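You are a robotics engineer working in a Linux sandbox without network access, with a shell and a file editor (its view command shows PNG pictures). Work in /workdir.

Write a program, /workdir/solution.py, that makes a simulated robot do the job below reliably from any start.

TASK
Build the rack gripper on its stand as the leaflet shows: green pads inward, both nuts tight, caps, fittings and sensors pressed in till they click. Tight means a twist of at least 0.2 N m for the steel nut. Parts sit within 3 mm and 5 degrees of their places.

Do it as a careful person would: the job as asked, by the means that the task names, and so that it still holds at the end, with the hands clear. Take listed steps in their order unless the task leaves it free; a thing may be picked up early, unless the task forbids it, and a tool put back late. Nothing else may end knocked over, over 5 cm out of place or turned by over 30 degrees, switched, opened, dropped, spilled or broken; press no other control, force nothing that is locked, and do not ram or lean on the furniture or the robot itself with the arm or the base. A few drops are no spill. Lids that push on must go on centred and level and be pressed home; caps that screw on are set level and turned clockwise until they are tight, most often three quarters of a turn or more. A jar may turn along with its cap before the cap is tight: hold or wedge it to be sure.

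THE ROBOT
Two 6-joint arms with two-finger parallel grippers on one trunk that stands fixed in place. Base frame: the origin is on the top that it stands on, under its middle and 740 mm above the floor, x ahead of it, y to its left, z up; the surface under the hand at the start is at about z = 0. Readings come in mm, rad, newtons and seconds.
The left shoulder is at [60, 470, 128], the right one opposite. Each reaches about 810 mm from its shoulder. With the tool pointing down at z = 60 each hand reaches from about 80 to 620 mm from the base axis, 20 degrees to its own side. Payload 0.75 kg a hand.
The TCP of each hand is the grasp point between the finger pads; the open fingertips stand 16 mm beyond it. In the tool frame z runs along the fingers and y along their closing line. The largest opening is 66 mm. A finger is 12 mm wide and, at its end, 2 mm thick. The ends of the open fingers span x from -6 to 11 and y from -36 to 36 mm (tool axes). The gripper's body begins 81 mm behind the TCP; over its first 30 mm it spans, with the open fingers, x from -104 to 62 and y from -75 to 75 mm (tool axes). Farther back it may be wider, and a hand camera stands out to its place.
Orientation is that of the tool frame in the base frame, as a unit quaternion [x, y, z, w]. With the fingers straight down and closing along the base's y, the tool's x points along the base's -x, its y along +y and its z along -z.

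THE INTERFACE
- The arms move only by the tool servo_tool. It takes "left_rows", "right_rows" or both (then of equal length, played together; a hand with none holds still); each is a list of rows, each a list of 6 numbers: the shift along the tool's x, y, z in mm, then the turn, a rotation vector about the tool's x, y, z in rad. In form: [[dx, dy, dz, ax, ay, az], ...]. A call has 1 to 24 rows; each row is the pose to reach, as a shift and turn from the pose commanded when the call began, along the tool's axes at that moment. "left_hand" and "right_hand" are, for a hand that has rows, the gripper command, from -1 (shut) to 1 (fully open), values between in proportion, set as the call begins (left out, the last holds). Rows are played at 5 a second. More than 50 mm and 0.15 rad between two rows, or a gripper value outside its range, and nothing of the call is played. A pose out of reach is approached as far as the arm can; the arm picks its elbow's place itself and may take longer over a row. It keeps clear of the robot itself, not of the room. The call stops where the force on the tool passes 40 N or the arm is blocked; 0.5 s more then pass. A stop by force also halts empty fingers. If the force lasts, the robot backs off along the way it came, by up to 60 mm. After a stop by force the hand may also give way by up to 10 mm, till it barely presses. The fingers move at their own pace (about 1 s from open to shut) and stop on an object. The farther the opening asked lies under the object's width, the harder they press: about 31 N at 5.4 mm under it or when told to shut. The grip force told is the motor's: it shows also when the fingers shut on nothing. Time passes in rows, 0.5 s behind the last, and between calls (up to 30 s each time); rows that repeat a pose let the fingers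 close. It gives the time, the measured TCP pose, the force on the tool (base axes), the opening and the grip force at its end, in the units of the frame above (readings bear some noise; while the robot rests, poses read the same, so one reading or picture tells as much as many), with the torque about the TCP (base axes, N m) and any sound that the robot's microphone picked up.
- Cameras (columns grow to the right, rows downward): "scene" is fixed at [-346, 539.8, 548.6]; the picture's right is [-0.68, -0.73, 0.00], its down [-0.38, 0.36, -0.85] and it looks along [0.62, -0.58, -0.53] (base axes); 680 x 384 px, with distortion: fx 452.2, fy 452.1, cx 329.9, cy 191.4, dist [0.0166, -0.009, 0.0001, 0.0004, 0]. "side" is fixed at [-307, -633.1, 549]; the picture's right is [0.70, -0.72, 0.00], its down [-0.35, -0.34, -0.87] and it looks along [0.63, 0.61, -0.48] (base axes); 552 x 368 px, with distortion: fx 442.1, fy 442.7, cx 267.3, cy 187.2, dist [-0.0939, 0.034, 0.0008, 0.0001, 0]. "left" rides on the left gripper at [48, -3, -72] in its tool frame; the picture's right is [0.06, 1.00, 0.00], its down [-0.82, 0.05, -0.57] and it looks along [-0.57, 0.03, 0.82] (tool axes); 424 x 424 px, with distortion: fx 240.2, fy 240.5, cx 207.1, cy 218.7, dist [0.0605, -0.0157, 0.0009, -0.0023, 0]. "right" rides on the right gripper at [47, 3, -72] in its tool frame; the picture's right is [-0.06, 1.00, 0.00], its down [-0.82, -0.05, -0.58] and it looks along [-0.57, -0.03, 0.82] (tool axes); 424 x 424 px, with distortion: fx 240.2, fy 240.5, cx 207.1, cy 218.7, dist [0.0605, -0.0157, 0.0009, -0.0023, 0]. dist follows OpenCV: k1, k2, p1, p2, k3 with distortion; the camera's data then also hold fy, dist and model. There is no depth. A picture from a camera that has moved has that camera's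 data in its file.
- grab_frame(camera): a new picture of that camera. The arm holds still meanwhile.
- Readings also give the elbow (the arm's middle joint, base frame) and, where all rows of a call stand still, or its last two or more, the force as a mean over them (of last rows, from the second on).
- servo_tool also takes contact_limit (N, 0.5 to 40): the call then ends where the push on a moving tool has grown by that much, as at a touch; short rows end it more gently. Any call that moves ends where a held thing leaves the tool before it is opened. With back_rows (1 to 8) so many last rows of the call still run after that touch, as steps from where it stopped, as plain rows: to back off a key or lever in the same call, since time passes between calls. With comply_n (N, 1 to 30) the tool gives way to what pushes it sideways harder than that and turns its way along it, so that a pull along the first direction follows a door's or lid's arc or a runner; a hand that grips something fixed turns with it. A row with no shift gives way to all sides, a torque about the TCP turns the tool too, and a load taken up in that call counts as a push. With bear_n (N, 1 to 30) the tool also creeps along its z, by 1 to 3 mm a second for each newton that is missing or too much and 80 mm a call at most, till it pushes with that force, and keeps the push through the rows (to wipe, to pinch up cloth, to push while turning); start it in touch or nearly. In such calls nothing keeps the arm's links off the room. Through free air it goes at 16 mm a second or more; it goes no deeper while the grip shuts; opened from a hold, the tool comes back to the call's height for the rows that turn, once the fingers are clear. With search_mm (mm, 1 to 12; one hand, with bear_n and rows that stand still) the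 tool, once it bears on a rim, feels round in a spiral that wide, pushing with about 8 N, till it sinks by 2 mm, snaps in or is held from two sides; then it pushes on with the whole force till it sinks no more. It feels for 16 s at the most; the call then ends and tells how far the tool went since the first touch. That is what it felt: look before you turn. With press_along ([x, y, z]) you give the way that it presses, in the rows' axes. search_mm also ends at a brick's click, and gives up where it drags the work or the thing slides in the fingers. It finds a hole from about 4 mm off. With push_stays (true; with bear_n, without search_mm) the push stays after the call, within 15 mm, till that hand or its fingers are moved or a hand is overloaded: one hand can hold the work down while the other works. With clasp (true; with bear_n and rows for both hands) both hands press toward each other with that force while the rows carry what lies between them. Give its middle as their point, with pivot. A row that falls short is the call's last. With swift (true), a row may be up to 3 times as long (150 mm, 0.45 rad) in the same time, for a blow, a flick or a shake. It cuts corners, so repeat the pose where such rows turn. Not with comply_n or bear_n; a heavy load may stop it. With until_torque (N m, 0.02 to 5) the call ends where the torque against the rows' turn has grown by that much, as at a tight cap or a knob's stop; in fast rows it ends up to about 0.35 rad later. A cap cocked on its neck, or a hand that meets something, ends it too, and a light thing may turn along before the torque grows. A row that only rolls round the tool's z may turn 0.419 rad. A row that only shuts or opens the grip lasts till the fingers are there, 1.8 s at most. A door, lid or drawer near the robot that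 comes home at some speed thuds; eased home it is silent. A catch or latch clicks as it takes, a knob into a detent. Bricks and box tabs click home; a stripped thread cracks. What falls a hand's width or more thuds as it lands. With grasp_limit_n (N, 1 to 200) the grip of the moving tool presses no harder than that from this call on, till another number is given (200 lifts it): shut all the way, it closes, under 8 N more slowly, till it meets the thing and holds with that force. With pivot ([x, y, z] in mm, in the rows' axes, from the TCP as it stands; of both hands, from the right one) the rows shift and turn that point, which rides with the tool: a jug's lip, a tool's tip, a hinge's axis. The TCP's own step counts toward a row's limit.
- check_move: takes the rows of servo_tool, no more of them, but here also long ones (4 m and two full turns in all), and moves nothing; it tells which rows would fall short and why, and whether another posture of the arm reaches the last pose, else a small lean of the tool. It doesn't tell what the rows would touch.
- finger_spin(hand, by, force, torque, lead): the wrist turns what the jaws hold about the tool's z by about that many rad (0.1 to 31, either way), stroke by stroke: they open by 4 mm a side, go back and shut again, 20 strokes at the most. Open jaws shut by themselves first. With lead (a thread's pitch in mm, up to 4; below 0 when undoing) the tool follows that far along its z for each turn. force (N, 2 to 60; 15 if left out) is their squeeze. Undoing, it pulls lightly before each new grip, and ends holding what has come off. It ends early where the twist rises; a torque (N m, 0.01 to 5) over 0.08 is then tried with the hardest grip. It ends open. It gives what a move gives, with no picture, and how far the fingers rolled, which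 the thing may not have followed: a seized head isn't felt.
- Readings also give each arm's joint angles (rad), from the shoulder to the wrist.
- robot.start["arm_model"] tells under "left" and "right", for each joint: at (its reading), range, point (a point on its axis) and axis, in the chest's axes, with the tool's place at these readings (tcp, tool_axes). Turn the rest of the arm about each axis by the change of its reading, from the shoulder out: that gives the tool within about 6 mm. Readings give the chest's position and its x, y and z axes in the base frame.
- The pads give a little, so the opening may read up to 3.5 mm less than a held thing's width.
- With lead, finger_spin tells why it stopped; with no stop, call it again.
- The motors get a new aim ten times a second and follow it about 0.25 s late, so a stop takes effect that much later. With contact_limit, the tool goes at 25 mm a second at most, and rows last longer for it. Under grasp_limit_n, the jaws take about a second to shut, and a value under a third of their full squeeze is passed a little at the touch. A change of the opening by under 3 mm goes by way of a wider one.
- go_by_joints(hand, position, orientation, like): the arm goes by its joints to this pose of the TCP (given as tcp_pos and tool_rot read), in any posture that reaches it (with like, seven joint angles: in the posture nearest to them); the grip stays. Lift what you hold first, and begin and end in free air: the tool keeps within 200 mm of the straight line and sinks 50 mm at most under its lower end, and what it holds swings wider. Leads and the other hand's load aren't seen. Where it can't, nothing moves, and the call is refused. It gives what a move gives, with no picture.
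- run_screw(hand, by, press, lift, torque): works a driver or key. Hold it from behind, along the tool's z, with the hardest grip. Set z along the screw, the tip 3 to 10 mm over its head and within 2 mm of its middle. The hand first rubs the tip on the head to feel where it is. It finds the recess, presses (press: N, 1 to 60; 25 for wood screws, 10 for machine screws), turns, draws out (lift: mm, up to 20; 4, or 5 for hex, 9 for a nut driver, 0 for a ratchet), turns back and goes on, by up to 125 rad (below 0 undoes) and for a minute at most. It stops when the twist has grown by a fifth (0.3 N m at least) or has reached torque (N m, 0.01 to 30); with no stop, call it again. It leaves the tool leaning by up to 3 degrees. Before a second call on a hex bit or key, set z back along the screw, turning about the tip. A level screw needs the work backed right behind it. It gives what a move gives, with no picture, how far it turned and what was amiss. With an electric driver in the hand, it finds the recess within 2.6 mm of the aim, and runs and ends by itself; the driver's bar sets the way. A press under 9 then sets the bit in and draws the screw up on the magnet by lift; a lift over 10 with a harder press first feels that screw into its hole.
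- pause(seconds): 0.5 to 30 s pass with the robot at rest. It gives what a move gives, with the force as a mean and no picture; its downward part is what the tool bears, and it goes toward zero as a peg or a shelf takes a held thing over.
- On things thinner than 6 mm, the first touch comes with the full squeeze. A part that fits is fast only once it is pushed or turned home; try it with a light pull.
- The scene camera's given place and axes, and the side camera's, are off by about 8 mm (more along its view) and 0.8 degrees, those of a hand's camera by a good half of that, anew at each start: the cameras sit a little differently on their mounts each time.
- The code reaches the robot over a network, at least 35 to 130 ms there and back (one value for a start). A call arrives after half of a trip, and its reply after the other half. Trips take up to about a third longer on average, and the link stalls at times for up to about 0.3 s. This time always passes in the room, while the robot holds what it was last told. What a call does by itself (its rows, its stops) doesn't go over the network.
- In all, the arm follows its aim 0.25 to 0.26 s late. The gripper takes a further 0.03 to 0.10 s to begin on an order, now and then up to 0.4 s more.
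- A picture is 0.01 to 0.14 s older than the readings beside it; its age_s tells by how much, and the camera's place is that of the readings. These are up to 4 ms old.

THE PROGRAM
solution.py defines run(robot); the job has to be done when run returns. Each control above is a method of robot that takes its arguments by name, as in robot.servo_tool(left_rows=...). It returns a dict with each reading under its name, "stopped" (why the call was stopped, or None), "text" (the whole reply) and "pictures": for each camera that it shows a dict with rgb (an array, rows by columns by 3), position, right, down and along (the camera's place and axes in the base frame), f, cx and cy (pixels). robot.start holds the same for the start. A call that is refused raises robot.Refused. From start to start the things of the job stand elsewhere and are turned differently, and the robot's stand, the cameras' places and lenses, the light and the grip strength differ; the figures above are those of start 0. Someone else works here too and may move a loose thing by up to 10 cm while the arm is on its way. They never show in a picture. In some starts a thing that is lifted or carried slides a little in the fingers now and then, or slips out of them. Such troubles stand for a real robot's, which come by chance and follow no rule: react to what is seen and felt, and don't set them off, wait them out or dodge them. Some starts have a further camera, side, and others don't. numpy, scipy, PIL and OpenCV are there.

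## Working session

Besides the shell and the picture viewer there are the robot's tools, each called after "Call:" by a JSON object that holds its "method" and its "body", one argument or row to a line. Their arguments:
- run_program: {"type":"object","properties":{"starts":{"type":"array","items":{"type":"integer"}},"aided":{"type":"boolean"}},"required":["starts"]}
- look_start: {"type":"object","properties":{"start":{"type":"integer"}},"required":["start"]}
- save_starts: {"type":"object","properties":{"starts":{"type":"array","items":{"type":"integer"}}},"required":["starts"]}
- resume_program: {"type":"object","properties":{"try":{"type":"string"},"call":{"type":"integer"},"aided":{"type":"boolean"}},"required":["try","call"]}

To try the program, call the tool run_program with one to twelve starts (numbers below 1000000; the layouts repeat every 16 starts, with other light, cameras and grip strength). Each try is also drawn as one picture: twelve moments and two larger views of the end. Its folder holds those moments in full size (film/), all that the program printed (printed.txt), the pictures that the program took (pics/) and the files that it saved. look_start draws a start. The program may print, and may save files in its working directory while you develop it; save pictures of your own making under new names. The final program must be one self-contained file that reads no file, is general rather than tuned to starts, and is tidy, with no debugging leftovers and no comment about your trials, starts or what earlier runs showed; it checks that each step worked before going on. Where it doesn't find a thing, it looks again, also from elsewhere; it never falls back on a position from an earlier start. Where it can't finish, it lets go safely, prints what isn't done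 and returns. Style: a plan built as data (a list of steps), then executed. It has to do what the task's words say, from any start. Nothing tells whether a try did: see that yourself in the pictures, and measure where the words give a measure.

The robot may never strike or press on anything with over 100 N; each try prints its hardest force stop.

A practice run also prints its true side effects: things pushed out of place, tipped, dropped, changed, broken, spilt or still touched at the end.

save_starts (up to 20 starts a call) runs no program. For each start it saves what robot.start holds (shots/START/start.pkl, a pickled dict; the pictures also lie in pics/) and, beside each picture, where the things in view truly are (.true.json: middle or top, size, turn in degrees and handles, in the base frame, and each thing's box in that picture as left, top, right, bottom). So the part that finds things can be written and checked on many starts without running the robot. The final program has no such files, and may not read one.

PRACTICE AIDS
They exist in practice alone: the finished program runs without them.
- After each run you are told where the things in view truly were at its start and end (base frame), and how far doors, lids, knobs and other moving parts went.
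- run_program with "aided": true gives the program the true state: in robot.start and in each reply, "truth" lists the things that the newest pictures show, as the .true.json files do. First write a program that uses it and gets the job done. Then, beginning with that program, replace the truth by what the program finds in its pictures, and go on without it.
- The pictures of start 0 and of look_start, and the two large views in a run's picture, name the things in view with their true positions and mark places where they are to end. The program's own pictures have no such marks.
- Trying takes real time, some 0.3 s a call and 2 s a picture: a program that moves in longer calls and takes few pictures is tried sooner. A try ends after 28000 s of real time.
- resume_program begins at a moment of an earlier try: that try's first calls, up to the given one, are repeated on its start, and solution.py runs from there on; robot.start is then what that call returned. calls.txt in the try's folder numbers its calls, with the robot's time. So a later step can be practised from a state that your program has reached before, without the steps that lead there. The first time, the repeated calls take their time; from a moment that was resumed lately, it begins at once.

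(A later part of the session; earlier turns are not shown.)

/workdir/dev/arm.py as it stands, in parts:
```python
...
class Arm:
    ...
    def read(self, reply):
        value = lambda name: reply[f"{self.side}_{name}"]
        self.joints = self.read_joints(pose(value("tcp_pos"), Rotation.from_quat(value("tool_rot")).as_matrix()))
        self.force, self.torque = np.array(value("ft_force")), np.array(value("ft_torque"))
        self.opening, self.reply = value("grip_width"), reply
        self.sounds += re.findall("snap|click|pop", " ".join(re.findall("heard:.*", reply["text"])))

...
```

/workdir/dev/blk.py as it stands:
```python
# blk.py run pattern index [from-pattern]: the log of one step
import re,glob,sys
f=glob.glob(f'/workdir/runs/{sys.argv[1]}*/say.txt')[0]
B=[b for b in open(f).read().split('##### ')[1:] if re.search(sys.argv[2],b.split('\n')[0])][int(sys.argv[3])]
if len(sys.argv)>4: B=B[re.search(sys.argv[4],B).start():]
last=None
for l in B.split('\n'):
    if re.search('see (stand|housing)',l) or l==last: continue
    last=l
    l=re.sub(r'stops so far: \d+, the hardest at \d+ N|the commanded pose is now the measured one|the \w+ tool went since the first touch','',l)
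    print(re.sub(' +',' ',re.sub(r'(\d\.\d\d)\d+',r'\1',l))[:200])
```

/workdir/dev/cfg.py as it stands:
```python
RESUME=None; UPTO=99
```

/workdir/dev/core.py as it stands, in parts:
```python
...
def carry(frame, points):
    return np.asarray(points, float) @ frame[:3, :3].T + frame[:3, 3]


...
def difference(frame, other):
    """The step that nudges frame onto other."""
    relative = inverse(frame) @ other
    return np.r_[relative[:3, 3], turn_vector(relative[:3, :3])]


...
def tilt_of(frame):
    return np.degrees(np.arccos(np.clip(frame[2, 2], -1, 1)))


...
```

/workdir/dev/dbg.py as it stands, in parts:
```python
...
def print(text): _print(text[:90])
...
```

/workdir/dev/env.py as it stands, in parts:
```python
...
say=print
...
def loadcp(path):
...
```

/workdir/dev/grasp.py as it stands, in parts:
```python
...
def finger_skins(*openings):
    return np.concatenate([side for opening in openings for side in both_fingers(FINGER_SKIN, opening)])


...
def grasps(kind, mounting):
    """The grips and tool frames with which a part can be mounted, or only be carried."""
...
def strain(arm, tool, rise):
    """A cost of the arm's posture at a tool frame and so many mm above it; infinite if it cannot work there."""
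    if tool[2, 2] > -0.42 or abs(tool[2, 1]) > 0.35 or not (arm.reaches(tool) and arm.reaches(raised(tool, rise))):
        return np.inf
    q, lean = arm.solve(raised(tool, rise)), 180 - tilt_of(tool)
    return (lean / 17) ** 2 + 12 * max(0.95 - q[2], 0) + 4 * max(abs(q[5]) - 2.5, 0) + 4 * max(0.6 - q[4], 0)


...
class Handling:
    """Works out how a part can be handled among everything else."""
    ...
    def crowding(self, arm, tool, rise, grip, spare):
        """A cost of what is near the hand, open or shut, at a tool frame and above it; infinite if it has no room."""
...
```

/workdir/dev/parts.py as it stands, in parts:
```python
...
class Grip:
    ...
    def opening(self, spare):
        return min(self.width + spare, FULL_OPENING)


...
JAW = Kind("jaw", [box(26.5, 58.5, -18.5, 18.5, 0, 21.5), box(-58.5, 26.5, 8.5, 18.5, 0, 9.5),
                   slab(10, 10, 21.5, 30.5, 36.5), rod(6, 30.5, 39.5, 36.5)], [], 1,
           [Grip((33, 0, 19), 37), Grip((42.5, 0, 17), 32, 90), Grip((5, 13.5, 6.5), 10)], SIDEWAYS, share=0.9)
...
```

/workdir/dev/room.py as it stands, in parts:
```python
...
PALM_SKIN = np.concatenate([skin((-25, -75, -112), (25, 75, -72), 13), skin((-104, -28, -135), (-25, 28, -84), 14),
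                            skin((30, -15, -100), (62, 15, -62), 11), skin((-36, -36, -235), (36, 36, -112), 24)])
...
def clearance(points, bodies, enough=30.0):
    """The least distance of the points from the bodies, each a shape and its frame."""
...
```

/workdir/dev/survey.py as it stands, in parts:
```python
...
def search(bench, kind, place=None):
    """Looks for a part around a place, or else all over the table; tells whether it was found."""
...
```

```bash
cd /workdir/dev; python3 ins.py "plug in: .* cap" 030 032 | cut -c1-260; python3 sv.py 032_start153 1103 1106 1120 1098 -z 2>&1 | tail -n 1; python3 blk.py 032_start153 "plug in: left cap" 0 "way True" | grep  "see finger\|see cap" | tail -n 16
```

```text
140 left cap r L25 A0.8,0.2,0.8 low 5.9/1.2 *snap push -2.4/1.7 C0.75
140 right cap l L25 A1.7,5.0,0.5 A0.6,4.8,0.5 A0.7,1.8,0.5 low 7.0/1.1 *snap push -1.8/3.6 C0.77
141 left cap r L25 A0.4,2.1,0.7 low 5.7/2.0 *snap push -2.8/3.8 C0.76
141 right cap r L20 A0.3,1.9,0.2 low 0.3/1.4 push -6.2/4.0 C0.33 C0.47 C0.21 C0.33 THE RIGHT CAP IS NOT ON ITS SEAT
143 left cap r L25 A0.3,0.5,0.5 low 13.7/0.4 *snap push -2.7/1.7 C0.82
144 left cap l L20 A1.5,0.9,0.4 slid A0.5,4.7,0.5 slid slid A0.2,3.4,0.7 low 4.3/1.0 push -2.8/4.8 slid slid slid A1.8,1.9,0.5 slid slid A1.9,0.2,0.2 slid slid A0.5,1.6,0.5 low 1.8/0.5 push -4.4/5.4 C0.39 C0.26 C0.28 C0.38 THE LEFT CAP IS NOT ON ITS SEAT
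144 left cap l L20 low 3.4/0.9 low -2.4/0.7 l L20 A0.7,2.6,0.4 low 4.6/1.8 *snap push -3.6/1.1 C0.77
145 left cap l L20 A0.9,1.8,0.6 low 11.8/0.7 *snap push -3.4/3.2 C0.85
145 right cap low 4.0/0.4 low -2.3/0.3 l L20 A0.2,0.1,0.4 low 11.8/0.5 *snap push -2.6/5.7 *pop A0.9,3.9,0.8 low -0.8/0.1 *snap push -3.4/4.7 C0.76
146 left cap l L25 A0.8,0.8,0.5 low 11.3/1.2 push -3.6/6.5 A1.3,0.5,0.3 A0.8,2.1,0.4 low 4.8/2.4 *snap push -3.2/4.4 C0.87
146 right cap low 2.6/1.7 low -2.6/1.2 l L20 A1.1,3.8,0.3 A1.1,0.5,0.4 low -0.7/1.4 *snap push -3.7/4.3 C0.82
149 left cap l L20 A0.5,3.5,0.7 low 5.8/0.9 push 0.1/4.9 slid THE CAP HAS SLID TOO FAR IN THE FINGERS
149 left cap l L20 A1.8,6.2,0.7 A0.4,0.8,0.5 low -2.9/2.6 *snap push -4.8/1.2 C0.64
149 right cap low 0.8/1.4 low -0.4/2.6 l L20 A0.6,0.3,0.3 low -0.7/0.3 *snap push -2.2/6.7 C0.66
150 left cap l L20 A0.8,0.1,0.7 low 5.6/0.8 push -2.6/1.0 push -3.2/2.3 seen at True -1.4 [13.89  1.42 51.2 ] slid THE CAP HAS SLID TOO FAR IN THE FINGERS
150 left cap l L20 A0.2,0.6,0.4 low -3.0/2.3 push -3.6/1.2 seen at True -0.5 [2.85 0.51 6.4 ] slid THE CAP HAS SLID TOO FAR IN THE FINGERS
150 left cap l L20 A0.5,4.2,0.8 A0.9,0.6,0.4 *snap low -1.9/0.3 C0.59
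150 right cap r L20 A0.2,1.8,0.3 low 5.8/0.5 push -2.6/1.2 push -3.1/3.4 seen at True -2.0 [1.12 2.05 1.78] C0.45
151 left cap r L25 A0.6,0.6,0.2 *snap low -1.2/0.1 C0.74
151 right cap r L25 A0.2,1.9,0.4 low 7.7/0.7 *snap push -0.8/1.7 C0.56
152 left cap r L20 A0.8,1.8,0.1 low -1.0/0.9 *snap push -3.4/4.9 C0.55
153 left cap l L20 A0.0,2.7,0.3 low 6.0/0.5 push -2.6/6.1 slid THE CAP HAS SLID TOO FAR IN THE FINGERS
153 left cap l L20 A1.2,5.0,1.0 A0.4,0.6,0.2 low 5.9/0.5 *snap push -2.5/3.0 C0.63
153 right cap low 3.5/0.8 low -1.0/0.8 l L20 A0.5,2.1,0.3 low 7.0/0.9 *snap push -1.6/3.1 C0.54
154 left cap l L20 A1.2,1.4,0.3 A0.1,1.1,0.3 low 6.2/0.8 *snap push -2.1/3.5 C0.65
154 right cap l L20 A2.4,1.0,0.7 A0.9,0.7,0.7 *snap low -1.8/1.3 C0.58
IndexError: list index out of range
 1088 see cap 0.60 n162 [ 1. -0.1 0.1] [ 0. -0.2 -0.1]
 1094 see cap 0.44 n163 [ 0.4 -0.3 0.8] [-0.1 -0.2 -0.1]
 1098 see cap held 0.61 n87 [0.3 0.1 0.2] [ 0.2 -0.9 -0. ]
 1098 see cap held wide 0.61 n87 [0.3 0.1 0.2] [ 0.3 -1. -0. ]
 1098 see cap held wide 0.62 n87 [0.3 0.1 0.2] [ 0.4 -1.2 -0. ]
 1102 see cap held 0.57 n87 [0.1 0. 0. ] [ 0.1 0. -0. ]
 1102 see cap held wide 0.57 n87 [ 0.1 0.1 -0. ] [ 0.2 0. -0. ]
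 1102 see finger 0.59 n133 [ 0.2 -0.1 0.3] [-0.1 -0.7 0. ]
 1106 see cap held 0.59 n87 [0. 0. 0.] [ 0.1 0.1 -0. ]
 1106 see cap held wide 0.59 n87 [0. 0. 0.] [ 0.1 0.2 -0. ]
 1106 see cap held wide 0.59 n87 [ 0. 0.1 -0. ] [ 0.2 0.3 -0. ]
 1106 see finger 0.68 n138 [-0.1 0. 0.4] [ 0.1 -0.4 -0.1]
 1120 see cap held 0.37 n83 [ 1. -0.1 0.2] [ 0. -0.2 0. ]
 1120 see cap held wide 0.43 n86 [ 2.1 0.1 -0.7] [ 0. -0.7 0. ]
 1120 see cap held wide 0.58 n78 [2. 0. 0.5] [ 0.3 -10.5 0.1]
 1120 see finger 0.64 n138 [3.4 1.1 0.1] [-0. -0.4 0.2]
```

```bash
cd /workdir/dev; cat > t18.py <<'EOF'
exec(open('/workdir/dev/env.py').read())
b=loadcp('032_start154/cp_1219.pkl'); H=b.built['housing'].frame
for n,t in b.built.items(): print(n,difference(H,t.frame)*(1,1,1,57,57,57))
p=b.built['right jaw']; h=Handling(b,p)
for arm in b.arms:
  for grip,g in grasps(JAW,True):
    tool=p.frame@g; op=finger_skins(grip.opening(16)); fi=finger_skins(grip.width-1,grip.opening(16))
    print(arm.side,round(180-tilt_of(tool)),round(strain(arm,tool,15),1),h.crowding(arm,tool,15,grip,16),[(n,round(clearance(carry(tool,np.r_[fi,PALM_SKIN]),[(t.kind.shape,t.frame)],5),1)) for n,t in b.built.items() if clearance(carry(tool,np.r_[fi,PALM_SKIN]),[(t.kind.shape,t.frame)],5)<5])
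EOF
python3 t18.py; python3 blk.py 032_start154 "centre: left jaw" 1 | grep -v rows | cut -c1-150 | head -20;  python3 blk.py 032_start150 "plug in: left sensor" 2 "way True" | cut -c1-150 | tail -n 18; python3 blk.py 032_start149 "left nut" 2 "way True" | cut -c1-150 | tail -n 12
```

```text
stand [ -0.3    0.17 -45.46  -0.08  -0.15 178.59]
wrist plate [ -0.43   0.55 -11.16   0.08  -0.16  -0.39]
housing [0. 0. 0. 0. 0. 0.]
pinion [ -0.27  -0.19   8.12  -0.17   0.16 179.07]
left jaw [-24.75  -0.     8.     0.    -0.   179.07]
right jaw [20.   -0.24  8.01  0.1  -0.02  1.65]
cover [-0.4  -0.36 17.18  0.16 -0.21 -0.18]
left nut [-28.55   0.39  23.43  -0.12   0.31  -0.48]
right nut [28.55 -1.18 24.01 -0.09  0.04 14.44]
left finger [-69.75  -0.    29.5    0.    -0.   179.07]
right finger [64.98  0.99 29.52  0.17 -0.04  2.13]
left cap [-61.25  -0.    39.5    0.    -0.   179.07]
right cap [56.48  0.64 39.52  0.17 -0.04  2.13]
left 0 0.0 inf [('housing', np.float64(3.7)), ('right jaw', np.float64(0.0)), ('cover', np.float64(0.0)), ('right finger', np.float64(1.5))]
left 10 0.3 7.559209711589412 [('housing', np.float64(3.7)), ('right jaw', np.float64(0.0)), ('cover', np.float64(0.0))]
left 10 3.3 inf [('housing', np.float64(4.0)), ('right jaw', np.float64(0.0)), ('cover', np.float64(0.0)), ('right finger', np.float64(0.0))]
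left 20 1.4 6.902369548133826 [('housing', np.float64(3.7)), ('right jaw', np.float64(0.0)), ('cover', np.float64(0.2))]
left 20 inf inf [('housing', np.float64(4.4)), ('right jaw', np.float64(0.0)), ('cover', np.float64(1.2)), ('right finger', np.float64(0.0))]
left 0 1.3 inf [('housing', np.float64(3.7)), ('right jaw', np.float64(0.0)), ('cover', np.float64(0.1)), ('right finger', np.float64(0.0))]
left 10 3.9 inf [('housing', np.float64(3.7)), ('right jaw', np.float64(0.0)), ('cover', np.float64(0.9)), ('right finger', np.float64(0.0))]
left 10 1.5 inf [('housing', np.float64(4.0)), ('right jaw', np.float64(0.0)), ('cover', np.float64(0.5)), ('left finger', np.float64(4.4)), ('right finger', np.float64(0.0))]
left 20 inf inf [('housing', np.float64(3.7)), ('right jaw', np.float64(0.0)), ('cover', np.float64(0.5)), ('right finger', np.float64(0.0))]
left 20 2.1 inf [('housing', np.float64(4.4)), ('right jaw', np.float64(0.0)), ('cover', np.float64(1.1)), ('left finger', np.float64(0.0))]
right 0 0.7 inf [('housing', np.float64(3.7)), ('right jaw', np.float64(0.0)), ('cover', np.float64(0.0)), ('right finger', np.float64(1.5))]
right 10 1.2 7.559209711589412 [('housing', np.float64(3.7)), ('right jaw', np.float64(0.0)), ('cover', np.float64(0.0))]
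right 10 0.8 inf [('housing', np.float64(4.0)), ('right jaw', np.float64(0.0)), ('cover', np.float64(0.0)), ('right finger', np.float64(0.0))]
right 20 4.8 6.902369548133826 [('housing', np.float64(3.7)), ('right jaw', np.float64(0.0)), ('cover', np.float64(0.2))]
right 20 1.4 inf [('housing', np.float64(4.4)), ('right jaw', np.float64(0.0)), ('cover', np.float64(1.2)), ('right finger', np.float64(0.0))]
right 0 0.0 inf [('housing', np.float64(3.7)), ('right jaw', np.float64(0.0)), ('cover', np.float64(0.1)), ('right finger', np.float64(0.0))]
right 10 0.3 inf [('housing', np.float64(3.7)), ('right jaw', np.float64(0.0)), ('cover', np.float64(0.9)), ('right finger', np.float64(0.0))]
right 10 0.3 inf [('housing', np.float64(4.0)), ('right jaw', np.float64(0.0)), ('cover', np.float64(0.5)), ('left finger', np.float64(4.4)), ('right finger', np.float64(0.0))]
right 20 1.4 inf [('housing', np.float64(3.7)), ('right jaw', np.float64(0.0)), ('cover', np.float64(0.5)), ('right finger', np.float64(0.0))]
right 20 4.6 inf [('housing', np.float64(4.4)), ('right jaw', np.float64(0.0)), ('cover', np.float64(1.1)), ('left finger', np.float64(0.0))]
centre: left jaw
 1196 see finger 0.71 n237 [ 1.1 0.2 -0.2] [0. 0. 0.4]
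jaw off 1.25 left 15.87
 TRUTH [([20.0, -0.3, 72.0], -89.0, 0), ([-25.0, 0.4, 72.0], 91.0, 0)]
== checkpoint centre: left jaw call 1198 time 1642.8

way True right 8.73 lean 30.00 yaw -75.39 [ 448.45 -255.27 -0.38] [303.59 107.72 47.49] []
 2268 r rows 16 open 29 pad [ 466.8 -260.1 105.9] lag [ 0 1 9 1 -3 -2] F [2. 1.6 4.5] w 29.0 
 2270 see sensor 0.39 n162 [-0.8 0.7 -2.1] [-0. 0.2 0. ]
 2271 r rows 6 pad [ 448.4 -256. 55.1] lag [-4 53 -8 0 10 6] F [18.3 5.9 -1.2] w 29.0 
 2272 r rows 2 pad [ 446.7 -254.8 51.8] lag [-4 44 7 -2 -1 2] F [18.2 7.2 -1.8] w 29.0 
 2274 see sensor 0.66 n111 [ 0.6 -0.8 -2.5] [-0.7 0. -0.2]
 2275 r rows 4 pad [ 451. -253.4 49.3] lag [-2 7 13 -3 -6 -4] F [-14.9 -6.5 -0.1] w 29.0 
 2276 r rows 4 pad [ 448.1 -253.5 36.9] lag [-1 8 -2 -1 2 0] F [ 1.8 -0.7 5. ] w 29.0 
 2277 r rows 3 pad [ 448.7 -254.3 28.8] lag [ 2 4 0 -5 0 1] F [ 1.5 -0.5 3.7] w 29.0 
 2278 r rows 2 pad [ 448.1 -254.6 25.3] lag [ 1 4 2 -2 -1 -2] F [0.8 1.2 4.1] w 29.0 
pick miss [0.32 0.16 0.28]
 2280 see sensor 0.67 n83 [-0.3 -0.5 2.8] [-0.5 0.6 -0.2]
 2281 r rows 6 open 0 pad [ 448.5 -254.3 22.1] lag [ 1 5 3 -3 -1 -2] F [1.3 0.7 3.7] w 15.2 
 2282 r rows 3 open 29 pad [ 448.1 -254.5 22.5] lag [ 0 28 7 -3 0 -1] F [ 1.8 1.4 -2.3] w 29.2 
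TROUBLE the sensor is not where it was
 TRUTH [([451.0, -254.0, 20.0], 30.0, 0), ([568.0, -257.0, 20.0], 83.0, 0)]
== checkpoint trouble call 2283 time 3340.7

way True left 2.58 lean 0.0 yaw -90.71 [111.81 -72.25 -2.19] [313.47 67.69 70.06] []
 683 l rows 22 open 43 pad [110.3 -73.4 91.7] lag [ 1 1 17 -2 -2 4] F [-2.3 14.6 -1. ] w 42.9 
 685 see nut 0.19 n184 [ 2.1 -3.2 1.1] [-0.1 0. 0.1]
TROUBLE the nut is not where it was
 TRUTH [([115.0, -80.0, 8.0], 110.0, 0), ([620.0, -187.0, 8.0], -159.0, 0)]
== checkpoint trouble call 686 time 861.6
```

```bash
cd /workdir/dev; python3 blk.py 032_start152 "plug in: left cap" 1 | grep -v "see cap" | cut -c1-150 | head -30; python3 blk.py 032_start150 "mount: left finger" 1 | grep -v "see " | cut -c1-170 | head -30;  python3 blk.py 032_start150 "mount: left finger" 3 "way False" | cut -c1-170 | tail -n 32
```

```text
plug in: left cap
 1086 r rows 26 open 66 pad [ 519.3 -341.4 257.5] lag [ 0 28 5 -1 -4 3] F [4.7 0.7 2. ] w 66.0 
 1091 r rows 14 open 66 pad [ 518.9 -350.8 257. ] lag [ 0 10 12 0 -5 -1] F [7.1 2.2 6.6] w 66.0 
 1096 r rows 15 open 66 pad [ 523.7 -378.2 258.6] lag [ 0 6 13 1 -1 2] F [-13.7 -3.4 -7.3] w 66.0 
 1101 r rows 15 open 66 pad [ 529. -386.3 259.1] lag [ 1 1 19 -1 -10 -2] F [-12.9 -2.9 -5.6] w 66.0 
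again cap 1.0 [ 702. -278. 8.14] 90.0 -168.0
 1106 r rows 15 open 66 pad [ 597.2 -337. 100.8] lag [ 1 2 21 -4 -2 2] F [-19.9 -2.9 -2.9] w 66.0 
 1111 r rows 12 open 66 pad [ 551.4 -335.8 100.3] lag [-1 3 11 -1 -2 -2] F [-10.6 -2.6 0.2] w 66.0 
 1117 r rows 41 open 66 pad [ 545. -312.6 101.5] lag [-2 6 2 0 3 0] F [-1.6 -1.6 3.8] w 66.0 
 trial False [ 702.79 -271.25 4.13] 0 0 [(0.67, 163)]
 trial True [ 702.95 -271.04 3.98] 1 0 [(0.69, 164)]
 trial False [ 702.85 -271.18 1.94] 179 -8 [(0.65, 152)]
 trial True [ 703.21 -270.6 1.46] 178 131 [(0.66, 148)]
 trial False [ 701.92 -272.89 4.21] 90 -122 [(0.52, 164)]
 trial True [ 700.95 -274.41 6.19] 82 -122 [(0.54, 164)]
 trial False [ 700.22 -279.68 10.85] 90 -170 [(0.26, 164)]
 trial True [ 703.31 -274. 3.01] 82 -165 [(0.31, 164)]
 trial False [ 702.76 -271.3 4.18] 0 0 [(0.68, 163)]
 trial True [ 703.02 -270.9 3.82] 1 0 [(0.69, 164)]
 trial False [ 700.42 -275.63 5.29] 90 -31 [(0.44, 157)]
 trial True [ 701.21 -274.45 3.66] 89 -30 [(0.45, 157)]
 trial False [ 700.77 -272.01 6.64] 90 23 [(0.26, 159)]
 trial True [ 702.16 -270.77 4.59] 85 25 [(0.31, 159)]
 trial False [ 702.88 -271.14 1.9 ] 179 -13 [(0.65, 152)]
 trial True [ 703.12 -270.78 1.65] 178 124 [(0.67, 148)]
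 trial False [ 702.76 -271.3 4.18] 0 0 [(0.68, 163)]
 trial True [ 703.02 -270.9 3.82] 1 0 [(0.69, 164)]
 trial False [ 700.42 -275.63 5.29] 90 -31 [(0.44, 157)]
 trial True [ 701.21 -274.45 3.66] 89 -30 [(0.45, 157)]
 trial False [ 700.77 -272.01 6.64] 90 23 [(0.26, 159)]
mount: left finger
 1024 r rows 19 pad [ 101. -100.2 55.8] lag [ 4 9 -6 -3 1 0] F [-0.2 1.2 5. ] w 23.4 
 1027 r rows 3 pad [ 101.1 -104.4 39.3] lag [ 4 10 -3 -4 8 2] F [0.1 3.6 3.7] w 23.4 
 1028 r rows 2 pad [ 102.6 -103.7 33.5] lag [2 2 3 1 0 0] F [-0.6 2.2 4.7] w 23.4 
 1029 r rows 2 pad [ 102.2 -104.9 26.9] lag [-6 1 7 2 4 -5] F [ 0.2 -2.6 3.4] w 23.4 
 1030 r rows 2 pad [ 99.9 -103.9 23.2] lag [0 2 8 0 4 0] F [ 1. -4.6 3. ] w 23.4 
lowered to 2.6 [1.52 2.62 0.25]
 1031 r rows 2 pad [ 101.6 -102. 21. ] lag [ 4 3 8 -5 -3 4] F [-0.7 -1.8 4.4] w 23.4 
 1032 r rows 2 pad [ 101.8 -102.3 21. ] lag [ 2 3 8 -3 -13 2] F [-1.2 -0.3 2.4] w 23.4 
lowered to 0.3 [1.29 0.35 0.15]
 1033 r rows 3 pad [ 102.3 -102. 21.2] lag [ 1 24 8 -1 -1 -2] F [-0.2 0.2 -3. ] w 23.4 
 1034 r rows 3 open 29 pad [ 102.5 -101.8 21.4] lag [ 1 21 13 -1 -7 0] F [ 0. 2.7 -2.2] w 29.4 
 1035 r rows 3 open 54 pad [ 102.6 -101.7 21.6] lag [ 1 22 10 -1 -3 0] F [-0.3 2.5 -2.5] w 54.4 
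 1036 r rows 10 pad [ 103.2 -100.8 116.5] lag [ 0 36 11 -1 -3 -1] F [-0.6 -0.4 -7.6] w 54.4 
 set down False
 TRUTH [([122.0, -57.0, 21.0], 70.0, 90), ([229.0, -387.0, 40.0], 89.0, 0)]
TROUBLE the finger is not where it was
 TRUTH [([122.0, -57.0, 21.0], 70.0, 90), ([229.0, -387.0, 40.0], 89.0, 0)]
== checkpoint trouble call 1040 time 1403.5

 1091 r rows 2 pad [ 222.5 -392.1 30.8] lag [ 1 -12 3 1 5 -4] F [ 1.7 -0.3 6.3] w 40.0 
 1092 r rows 3 pad [ 223.5 -392.9 20. ] lag [ 4 -12 1 1 7 7] F [ 0.5 -0.2 6.6] w 40.0 
 1093 r rows 3 pad [ 223.1 -393. 8.2] lag [ 0 -8 -1 3 9 -3] F [ 0. -0.3 5.3] w 40.0 
 1094 r rows 2 pad [ 223.9 -393.1 6.7] lag [ 2 -6 -1 -1 6 5] F [ 0.8 -0.4 6. ] w 40.0 
pick miss [0.59 0.08 0.35]
 1096 see finger 0.55 n186 [-0.3 -0.8 0. ] [-0.1 0.1 0.1]
 1097 r rows 6 open 0 pad [ 223.3 -393.2 6.3] lag [ 2 -5 0 -1 4 5] F [ 0. -0.2 10. ] w 23.4 
 1098 r rows 7 pad [ 225.6 -392.7 39.8] lag [-2 15 11 3 3 -2] F [ 3.3 -0.4 -9.6] w 23.4 
 1100 see finger held 0.71 n164 [-0.1 -0.1 -0.2] [-0.1 1.4 -0.3]
 1100 see finger held wide 0.71 n164 [-0.2 -0.1 -0.3] [-0.1 1.5 -0.3]
 1102 r rows 22 pad [102.7 -79.6 47.7] lag [ 2 -12 -2 2 13 -4] F [ 0.2 1.4 22.9] w 23.6 
 1104 see finger held 0.40 n164 [0. 0.2 0.6] [-0.2 0. 0.2]
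 1104 see finger held wide 0.50 n165 [-0.3 -0. 0.3] [-0.9 1.8 0.3]
 1105 r rows 4 pad [104. -76.1 48.2] lag [0 0 0 0 0 0] F [-1.2 -3.4 0.7] w 23.6 | stopped in row 4 (right hand): the force on the tool passed its limit at 50 N (the readi
 1107 r rows 7 pad [104.1 -72.9 48.2] lag [0 0 0 0 0 0] F [ 0.6 -1.9 2.8] w 23.6 | stopped in row 6 (right hand): the force on the tool passed its limit at 52 N (the read
 1109 r rows 7 pad [104.3 -70.9 48.6] lag [0 0 0 0 0 0] F [1. 0.7 4.7] w 23.6 | stopped in row 6 (right hand): the force on the tool passed its limit at 48 N (the reading
 1111 r rows 3 pad [103.7 -78.8 47.9] lag [ 0 3 10 0 0 4] F [ -1.1 -10.9 -1.3] w 23.6 
 1112 r rows 2 pad [103.3 -78.4 47.5] lag [ 0 3 -12 -5 16 6] F [ 0.4 4.9 13.3] w 23.6 
lowered to 41.4 [ 1.7 41.37 0.34]
 1113 r rows 2 pad [103.3 -78.1 47.4] lag [ 0 -2 -10 -7 7 10] F [ 0.4 4.8 15.7] w 23.4 
lowered to 41.3 [ 1.98 41.29 0.92]
 1114 r rows 3 pad [103.8 -77.8 48.1] lag [ 0 15 2 0 5 -4] F [-0.9 -1.8 -1.2] w 23.4 
 1115 r rows 3 open 29 pad [104.7 -78.1 47.9] lag [ 0 15 5 -3 1 -1] F [-1.2 -3.2 -0.4] w 29.4 
 1116 r rows 3 open 54 pad [104.8 -77.8 48. ] lag [ 2 14 5 -2 0 1] F [-0.8 -3.9 -1.6] w 54.4 
 1117 r rows 10 pad [105. -77.5 137.2] lag [ 3 36 15 -5 -8 6] F [-0.2 0.8 -6.8] w 54.4 
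 1119 see finger 0.08 n222 [7.6 8.2 3.9] [ 0.9 -0.5 -0.8]
 set down False
 TRUTH [([122.0, -49.0, 21.0], 68.0, 90), ([165.0, -61.0, 28.0], 31.0, 79)]
TROUBLE the finger is not where it was
 TRUTH [([122.0, -49.0, 21.0], 68.0, 90), ([165.0, -61.0, 28.0], 31.0, 79)]
== checkpoint trouble call 1121 time 1523.8
```

```bash
cd /workdir/dev; python3 - <<'EOF'
import re,glob,ast,numpy as np
for f in sorted(glob.glob('/workdir/runs/032*/say.txt')):
    T=[]
    for l in open(f):
        if l.startswith('again') or l.startswith('   set down'): T=[]
        if l.startswith('   trial'):
            m=eval(re.search(r'\[\(.*\)\]|\[\]\s*$',l)[0]); T.append((sum(max(s-.25,0)*n for s,n in m)*(0.75 if 'True' in l else 1),l.strip()[:140]))
        if l.startswith('identified') and 'sensor' not in l:
            T.sort(reverse=True); print(l.strip()[:50],'|',T[0][1])
EOF
python3 blk.py 032_start150 "mount: left finger" 1 | grep "see "; python3 blk.py 032_start150 "mount: right finger" 2 "way False" | tail -n 12 | cut -c1-150; python3 blk.py 032_start150 "mount: left finger" 5 "way False" | tail -n 14 | cut -c1-150; python3 sv.py 032_start150 1038 1618 1200 1026
```

```text
identified nut [111.84 -72.19   5.81] 0.4646086611 | trial False [110.31 -74.77   5.18] 0 0 [(0.72, 196), (0.71, 196), (0.73, 196)]
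identified nut [111.85 -72.51   6.09] 0.3259616064 | trial False [110.56 -74.74   5.67] 0 0 [(0.71, 196), (0.73, 196), (0.73, 196)]
identified nut [110.81 -76.22   5.26] 0.5880631464 | trial False [108.64 -76.77   4.53] 1 0 [(0.72, 196), (0.74, 196), (0.72, 196)]
identified wrist plate [359.1  104.25  11.99] 13.8 | trial True [359.08 104.28  11.82] 13 112 [(0.73, 203), (0.69, 182), (0.8, 203)]
identified finger [ 304.98 -175.07   19.48] 91.352 | trial True [ 304.73 -177.86   21.09] 93 122 [(0.68, 213), (0.18, 275), (0.57, 180)]
identified finger [161.47 -59.98  27.57] 79.646488 | trial True [161.28 -60.25  27.63] 80 31 [(0.5, 316), (0.59, 328), (0.58, 339)]
identified finger [ 115.3  -119.7    21.88] 90.101 | trial False [ 114.81 -119.63   21.62] 90 -59 [(0.51, 328), (0.54, 330), (0.45, 316)]
identified finger [141.24 -62.04  20.49] 90.097730 | trial False [141.1  -62.39  20.37] 90 91 [(0.37, 314), (0.56, 341), (0.52, 316)]
identified finger [129.57  79.15  39.64] 0.4631210 | trial False [129.48  79.2   39.6 ] 0 -45 [(0.6, 325), (0.53, 321), (0.59, 322)]
identified nut [153.3   -7.57   5.47] 0.1980340878 | trial False [153.55  -7.5    5.02] 0 0 [(0.73, 196), (0.68, 196), (0.66, 196)]
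identified housing [144.57 180.65  10.2 ] 0.186839 | trial False [144.44 180.77  10.23] 0 -46 [(0.59, 991), (0.61, 1082), (0.68, 1076)]
 1026 see finger held 0.46 n235 [ 0.1 0. -0.1] [-0. 1.1 -0.1]
 1026 see finger held wide 0.56 n230 [-0.1 -0. -0.3] [-0.1 2.3 -0.2]
 1038 see finger 0.19 n265 [-5.5 -2.2 -4. ] [-1.8 0.3 2.1]
 1612 l rows 2 pad [137.8 70.9 60.6] lag [ 1 9 -2 6 0 -8] F [-2.1 -0.6 3.9] w 23.0 
lowered to 2.6 [1.57 2.57 0.57]
 1613 l rows 3 pad [138.5 71.6 60. ] lag [ 2 30 8 6 -4 -12] F [-1. 4.6 -3.9] w 23.0 
 1614 l rows 3 open 29 pad [139.6 71.3 60.2] lag [ 3 32 5 7 0 -7] F [-1.9 0.9 -3.8] w 29.0 
 1615 l rows 3 open 54 pad [140.5 71.5 60.3] lag [ 4 29 7 7 -5 -8] F [-2.7 1.2 -4.4] w 54.0 
 1616 l rows 10 pad [142. 74.4 155.3] lag [ -1 31 22 14 0 -25] F [ 1.4 -0.9 -7.7] w 54.0 
 set down False
 TRUTH [([131.0, 79.0, 40.0], -45.0, 0), ([263.0, 111.0, 113.0], 91.0, 0)]
TROUBLE the finger is not where it was
 TRUTH [([131.0, 79.0, 40.0], -45.0, 0), ([263.0, 111.0, 113.0], 91.0, 0)]
== checkpoint trouble call 1620 time 2342.1

lowered to 3.0 [1.47 2.98 0.27]
 1194 r rows 2 pad [ 88.9 -78.8 28.7] lag [-3 -5 -1 -6 9 0] F [1.3 1.1 5.7] w 23.4 
lowered to 2.4 [0.71 2.38 0.25]
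 1195 r rows 3 pad [ 90. -79.2 28.5] lag [ 0 21 9 -3 -1 1] F [ 0.8 7.5 -3. ] w 23.4 
 1196 r rows 3 open 29 pad [ 90.3 -79.2 28.7] lag [ 0 22 7 3 3 -7] F [ 0.9 5.9 -1.1] w 29.4 
 1197 r rows 3 open 54 pad [ 91.2 -78.9 28.8] lag [ 0 23 6 0 1 -3] F [-0.5 2.3 -2.2] w 54.4 
 1198 r rows 10 pad [ 92.9 -79.1 122.1] lag [ 0 35 14 -2 -3 -7] F [ 0.9 -0.2 -7.6] w 54.4 
 1200 see finger 0.28 n271 [-0.7 -4.1 8.2] [ 7.1 -0.4 -0.1]
 set down False
 TRUTH [([145.0, -63.0, 21.0], 89.0, 90), ([119.0, -121.0, 21.0], -49.0, 90)]
TROUBLE the finger is not where it was
 TRUTH [([145.0, -63.0, 21.0], 89.0, 90), ([119.0, -121.0, 21.0], -49.0, 90)]
== checkpoint trouble call 1202 time 1641.3
```

View /workdir/v/o.png

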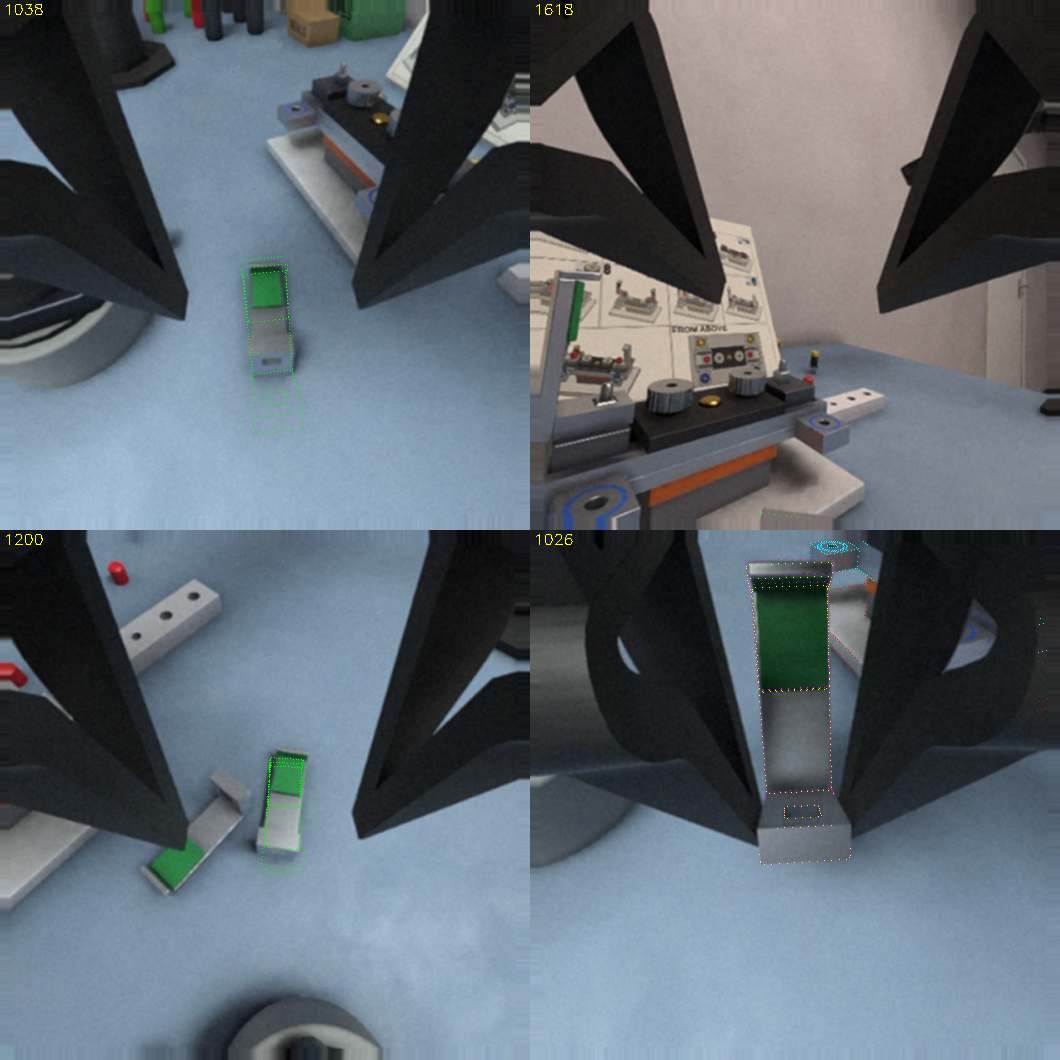

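```bash
cd /workdir/dev; python3 ins.py "nut|finger|fitting|sensor" 032 | cut -c1-210 | grep -vE "^.{0,16} [lr] L[0-9]+ (A[0-9.,]+ ){1,2}(\*snap )?low [-0-9./]+ (\*snap )?(push [-0-9./]+ )?(seen at True [-0-9.]+ \[[^]]*\] )?C[0-9.]+$"; python3 blk.py 032_start150 "stud: right nut" 0 "way True" | tail -n 14 | cut -c1-150; grep -h "passed its limit" ../runs/032_start151/say.txt | cut -c1-140; python3 ins.py "nut|finger|fitting|sensor|jaw|plate|housing|cover|pinion" 032 | grep -o "^.\{14\}\|seen at [A-Za-z]* [-0-9.]*" | tr '\n' ' ' | sed 's/seen at True//g; s/  */ /g' | cut -c1-2500
```

```text
149 right nut low 3.1/1.2 low -1.6/1.1 l L0 A1.0,1.7,0.2 A1.1,0.2,0.3 low 6.5/1.4 push -0.7/3.0 seen at True 4.1 [2.61 4.09 1.47] C0.61
149 left fing low 2.9/0.6 low 2.2/0.6 l L0 A0.9,1.9,0.4 low -0.0/0.2 seen at True 0.1 [0.32 0.07 0.58] C0.72
149 right fin low 1.8/2.0 low 1.1/1.5 r L0 A1.3,1.4,0.8 A1.6,4.2,0.1 A1.6,5.0,0.3 A1.0,1.9,0.4 low 0.9/1.2 seen at True 1.3 [1.22 1.3  0.51] C0.75
150 left nut low 3.3/1.0 low -0.9/1.2 l L0 A0.5,0.7,0.2 low 5.7/0.3 push -0.5/0.8 seen at True 4.7 [2.53 4.66 1.64] C0.61
150 left fing r L20 A0.4,0.4,0.2 low 17.1/0.2 push 4.5/4.2 seen at True 8.1 [ 0.97  8.06 13.63] slid THE FINGER HAS SLID TOO FAR IN THE FINGERS
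150 left fing low 1.9/1.3 low 1.5/0.2 l L10 A0.4,0.7,0.3 low 1.4/0.7 seen at True 1.3 [0.67 1.25 0.5 ] C0.75
150 left fitt l L10 A0.5,2.1,0.3 low -0.6/1.0 *snap push -5.0/1.8 *pop C0.57
150 left fitt *snap
150 right fit r L20 slid slid A1.2,2.6,0.8 slid slid A0.8,0.9,0.3 low 5.6/1.4 push -2.6/3.5 push -3.6/11.6 slid slid THE FITTING HAS SLID TOO FAR IN THE FINGERS
151 left nut low 3.7/0.6 low -0.5/0.5 l L0 A0.3,0.5,0.3 low 12.2/0.3 push -0.2/11.8 slid THE NUT HAS SLID TOO FAR IN THE FINGERS
151 left nut l L0 A0.3,4.2,0.5 A0.3,3.5,0.4 low 9.7/1.1 push 5.4/1.2 push 3.3/0.5 seen at True 5.5 [1.29 5.55 1.4 ] C0.63
152 left nut low 3.3/0.9 low -1.6/0.6 l L0 A0.9,3.1,0.7 low 6.1/0.5 push -0.6/2.5 seen at True 5.5 [1.34 5.54 2.07] C0.62
152 left fing r L20 slid slid slid A1.2,0.8,0.7 slid slid A0.8,0.7,0.4 low 6.6/1.1 push -3.5/5.1 slid slid slid A1.1,2.9,0.3 slid slid A2.4,6.7,1.4 slid slid A1.6,0.7,0.7 low 2.5/0.2 seen at True 3.3 [0.79 3.33
153 left nut low 0.2/3.1 low -0.1/1.2 l L0 A0.3,0.2,0.2 low 5.4/1.9 push 2.3/3.7 seen at True 4.9 [2.09 4.86 0.64] C0.6
153 right nut low 2.2/2.2 low -0.5/0.6 l L0 A0.9,4.7,0.5 A1.0,1.4,0.8 low 8.3/0.4 push 3.2/2.4 seen at True 3.8 [2.67 3.8  1.44] C0.59
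153 right sen r L10 A0.5,4.0,0.4 A2.4,0.3,1.1 A0.5,2.5,0.2 *snap low -0.4/0.7 C0.59
154 left nut low 3.4/0.7 low -1.2/1.0 l L0 A0.7,0.1,0.4 low 6.3/1.2 push 4.1/3.1 seen at True 4.3 [2.96 4.31 2.06] C0.62
154 right fin low 1.9/1.2 low 0.4/0.9 l L0 A0.6,3.7,0.5 low 0.6/0.5 seen at True 1.2 [0.79 1.15 0.62] C0.76
 790 see nut held 0.23 n138 [ 0.2 -0.1 -0.3] [-0.1 -0.3 -0. ]
 swivel 0.23 0.27 161 [ -9.65 -0.09 -10.48 -0.26 47.22 0.15]
 790 see nut held 0.23 n138 [ 0.2 -0.1 -0.3] [-0.1 -0.3 -0. ]
 790 see nut held wide 0.24 n138 [ 0.5 -0.1 -0.7] [-0.1 -0.4 -0. ]
 790 see nut held wide 0.25 n138 [ 1. -0.2 -1.1] [-0.1 -1.3 -0. ]
 792 see nut held 0.23 n138 [ 0.3 -0. -0.2] [-0. -0.3 -0. ]
 swivel 0.22 0.26 165 [-11.2 0.13 -8.58 -0.31 47.25 0.12]
 792 see nut held 0.23 n138 [ 0.3 -0. -0.2] [-0. -0.3 -0. ]
 792 see nut held wide 0.23 n138 [ 0.4 -0. -0.4] [-0. -0.4 -0. ]
 792 see nut held wide 0.24 n138 [ 0.8 0. -0.6] [ 0.1 -1.4 0. ]
TROUBLE the nut is not seen in the fingers
 TRUTH [([264.0, 12.0, 133.0], 117.0, 1), ([265.0, 68.0, 78.0], -7.0, 0)]
== checkpoint trouble call 793 time 1045.3

 762 l rows 3  {'bear_n': 6, 'search_mm': 3} pad [363.2  24.3  79.9] lag [0 0 0 0 0 0] F [-3.4  4.7 -2.3] w 25.1 the left tool went since th
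 1198 r rows 6   pad [354.  -64.5 162.3] lag [0 0 0 0 0 0] F [ 9.5 18.1 11.7] w 14.8 stops so far: 2, the hardest at 40 N | stopped in row 4
149 wrist pla 0.2 149 housing l 1.4 149 pinion l L -0.5 149 left jaw l -0.9 149 right jaw -1.2 149 cover l L0 1.2 149 left nut l 5.1 149 right nut 4.1 149 left fing 0.1 149 right fin 1.3 149 left fitt 149 right fit 149 left sens 149 right sen 150 wrist pla 0.2 150 housing l 1.6 150 pinion l L -0.5 150 left jaw r -0.9 150 right jaw -1.5 150 cover l L0 0.5 150 left nut l 4.7 150 right nut 5.3 150 left fing 8.1 150 left fing 1.3 150 right fin 0.0 150 left fitt 150 left fitt 150 right fit 150 right fit 150 left sens 150 right sen 151 wrist pla 0.5 151 housing l 1.8 151 pinion r L -0.3 151 left jaw r -1.5 151 right jaw -1.0 151 cover l L1 1.1 151 left nut l 151 left nut l 5.5 151 right nut 4.1 151 left fing 1.1 151 right fin 1.2 151 left fitt 151 right fit 151 left sens 151 right sen 152 wrist pla 0.1 152 housing l 2.3 152 pinion r L -0.4 152 left jaw l -2.3 152 right jaw -0.7 152 cover l L2 0.8 152 left nut l 5.5 152 right nut 5.1 152 left fing 3.3 1.1 152 right fin 0.3 153 wrist pla 0.5 153 housing l 1.4 153 pinion r L -0.1 153 left jaw r -2.4 153 right jaw -1.0 153 cover l L0 0.9 153 left nut l 4.9 153 right nut 3.8 153 left fing -0.5 153 right fin 1.0 153 left fitt 153 right fit 153 left sens 153 right sen 154 wrist pla 0.5 154 housing l 1.5 154 pinion r L 0.1 154 left jaw r -0.8 154 right jaw -1.4 154 cover l L0 1.3 154 left nut l 4.3 154 right nut 5.2 154 left fing 1.2 154 right fin 1.2 
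```

```bash
cd /workdir/dev; wc -l core.py shape.py view.py parts.py arm.py calib.py room.py bench.py seek.py survey.py grasp.py work.py plan.py dbg.py cfg.py x4.py; cat go.sh; cat /tmp/ed.py
```

```text
    93 core.py
   102 shape.py
   163 view.py
    79 parts.py
   238 arm.py
   144 calib.py
    73 room.py
   187 bench.py
   189 seek.py
   186 survey.py
   144 grasp.py
   419 work.py
    94 plan.py
    65 dbg.py
     1 cfg.py
     7 x4.py
  2184 total
#!/bin/sh
# go.sh RESUME UPTO [extra modules]
cd /workdir/dev; r=$1; u=$2; shift; shift
if [ "$r" = - ]; then echo "RESUME=None; UPTO=$u" > cfg.py; else echo "RESUME='/workdir/runs/$r'; UPTO=$u" > cfg.py; fi
./mk.sh core shape view parts arm calib room bench seek survey grasp work plan dbg cfg x4 "$@"
def sub(f,a,b,n=1):
    s=open('/workdir/dev/'+f).read(); assert s.count(a)>=1,(f,a); assert n!=1 or s.count(a)==1,('many',f,a); open('/workdir/dev/'+f,'w').write(s.replace(a,b))
def between(f,a,b,new):
    s=open('/workdir/dev/'+f).read(); i=s.index(a); j=s.index(b,i+1) if b else len(s); open('/workdir/dev/'+f,'w').write(s[:i]+new+s[j:])
```

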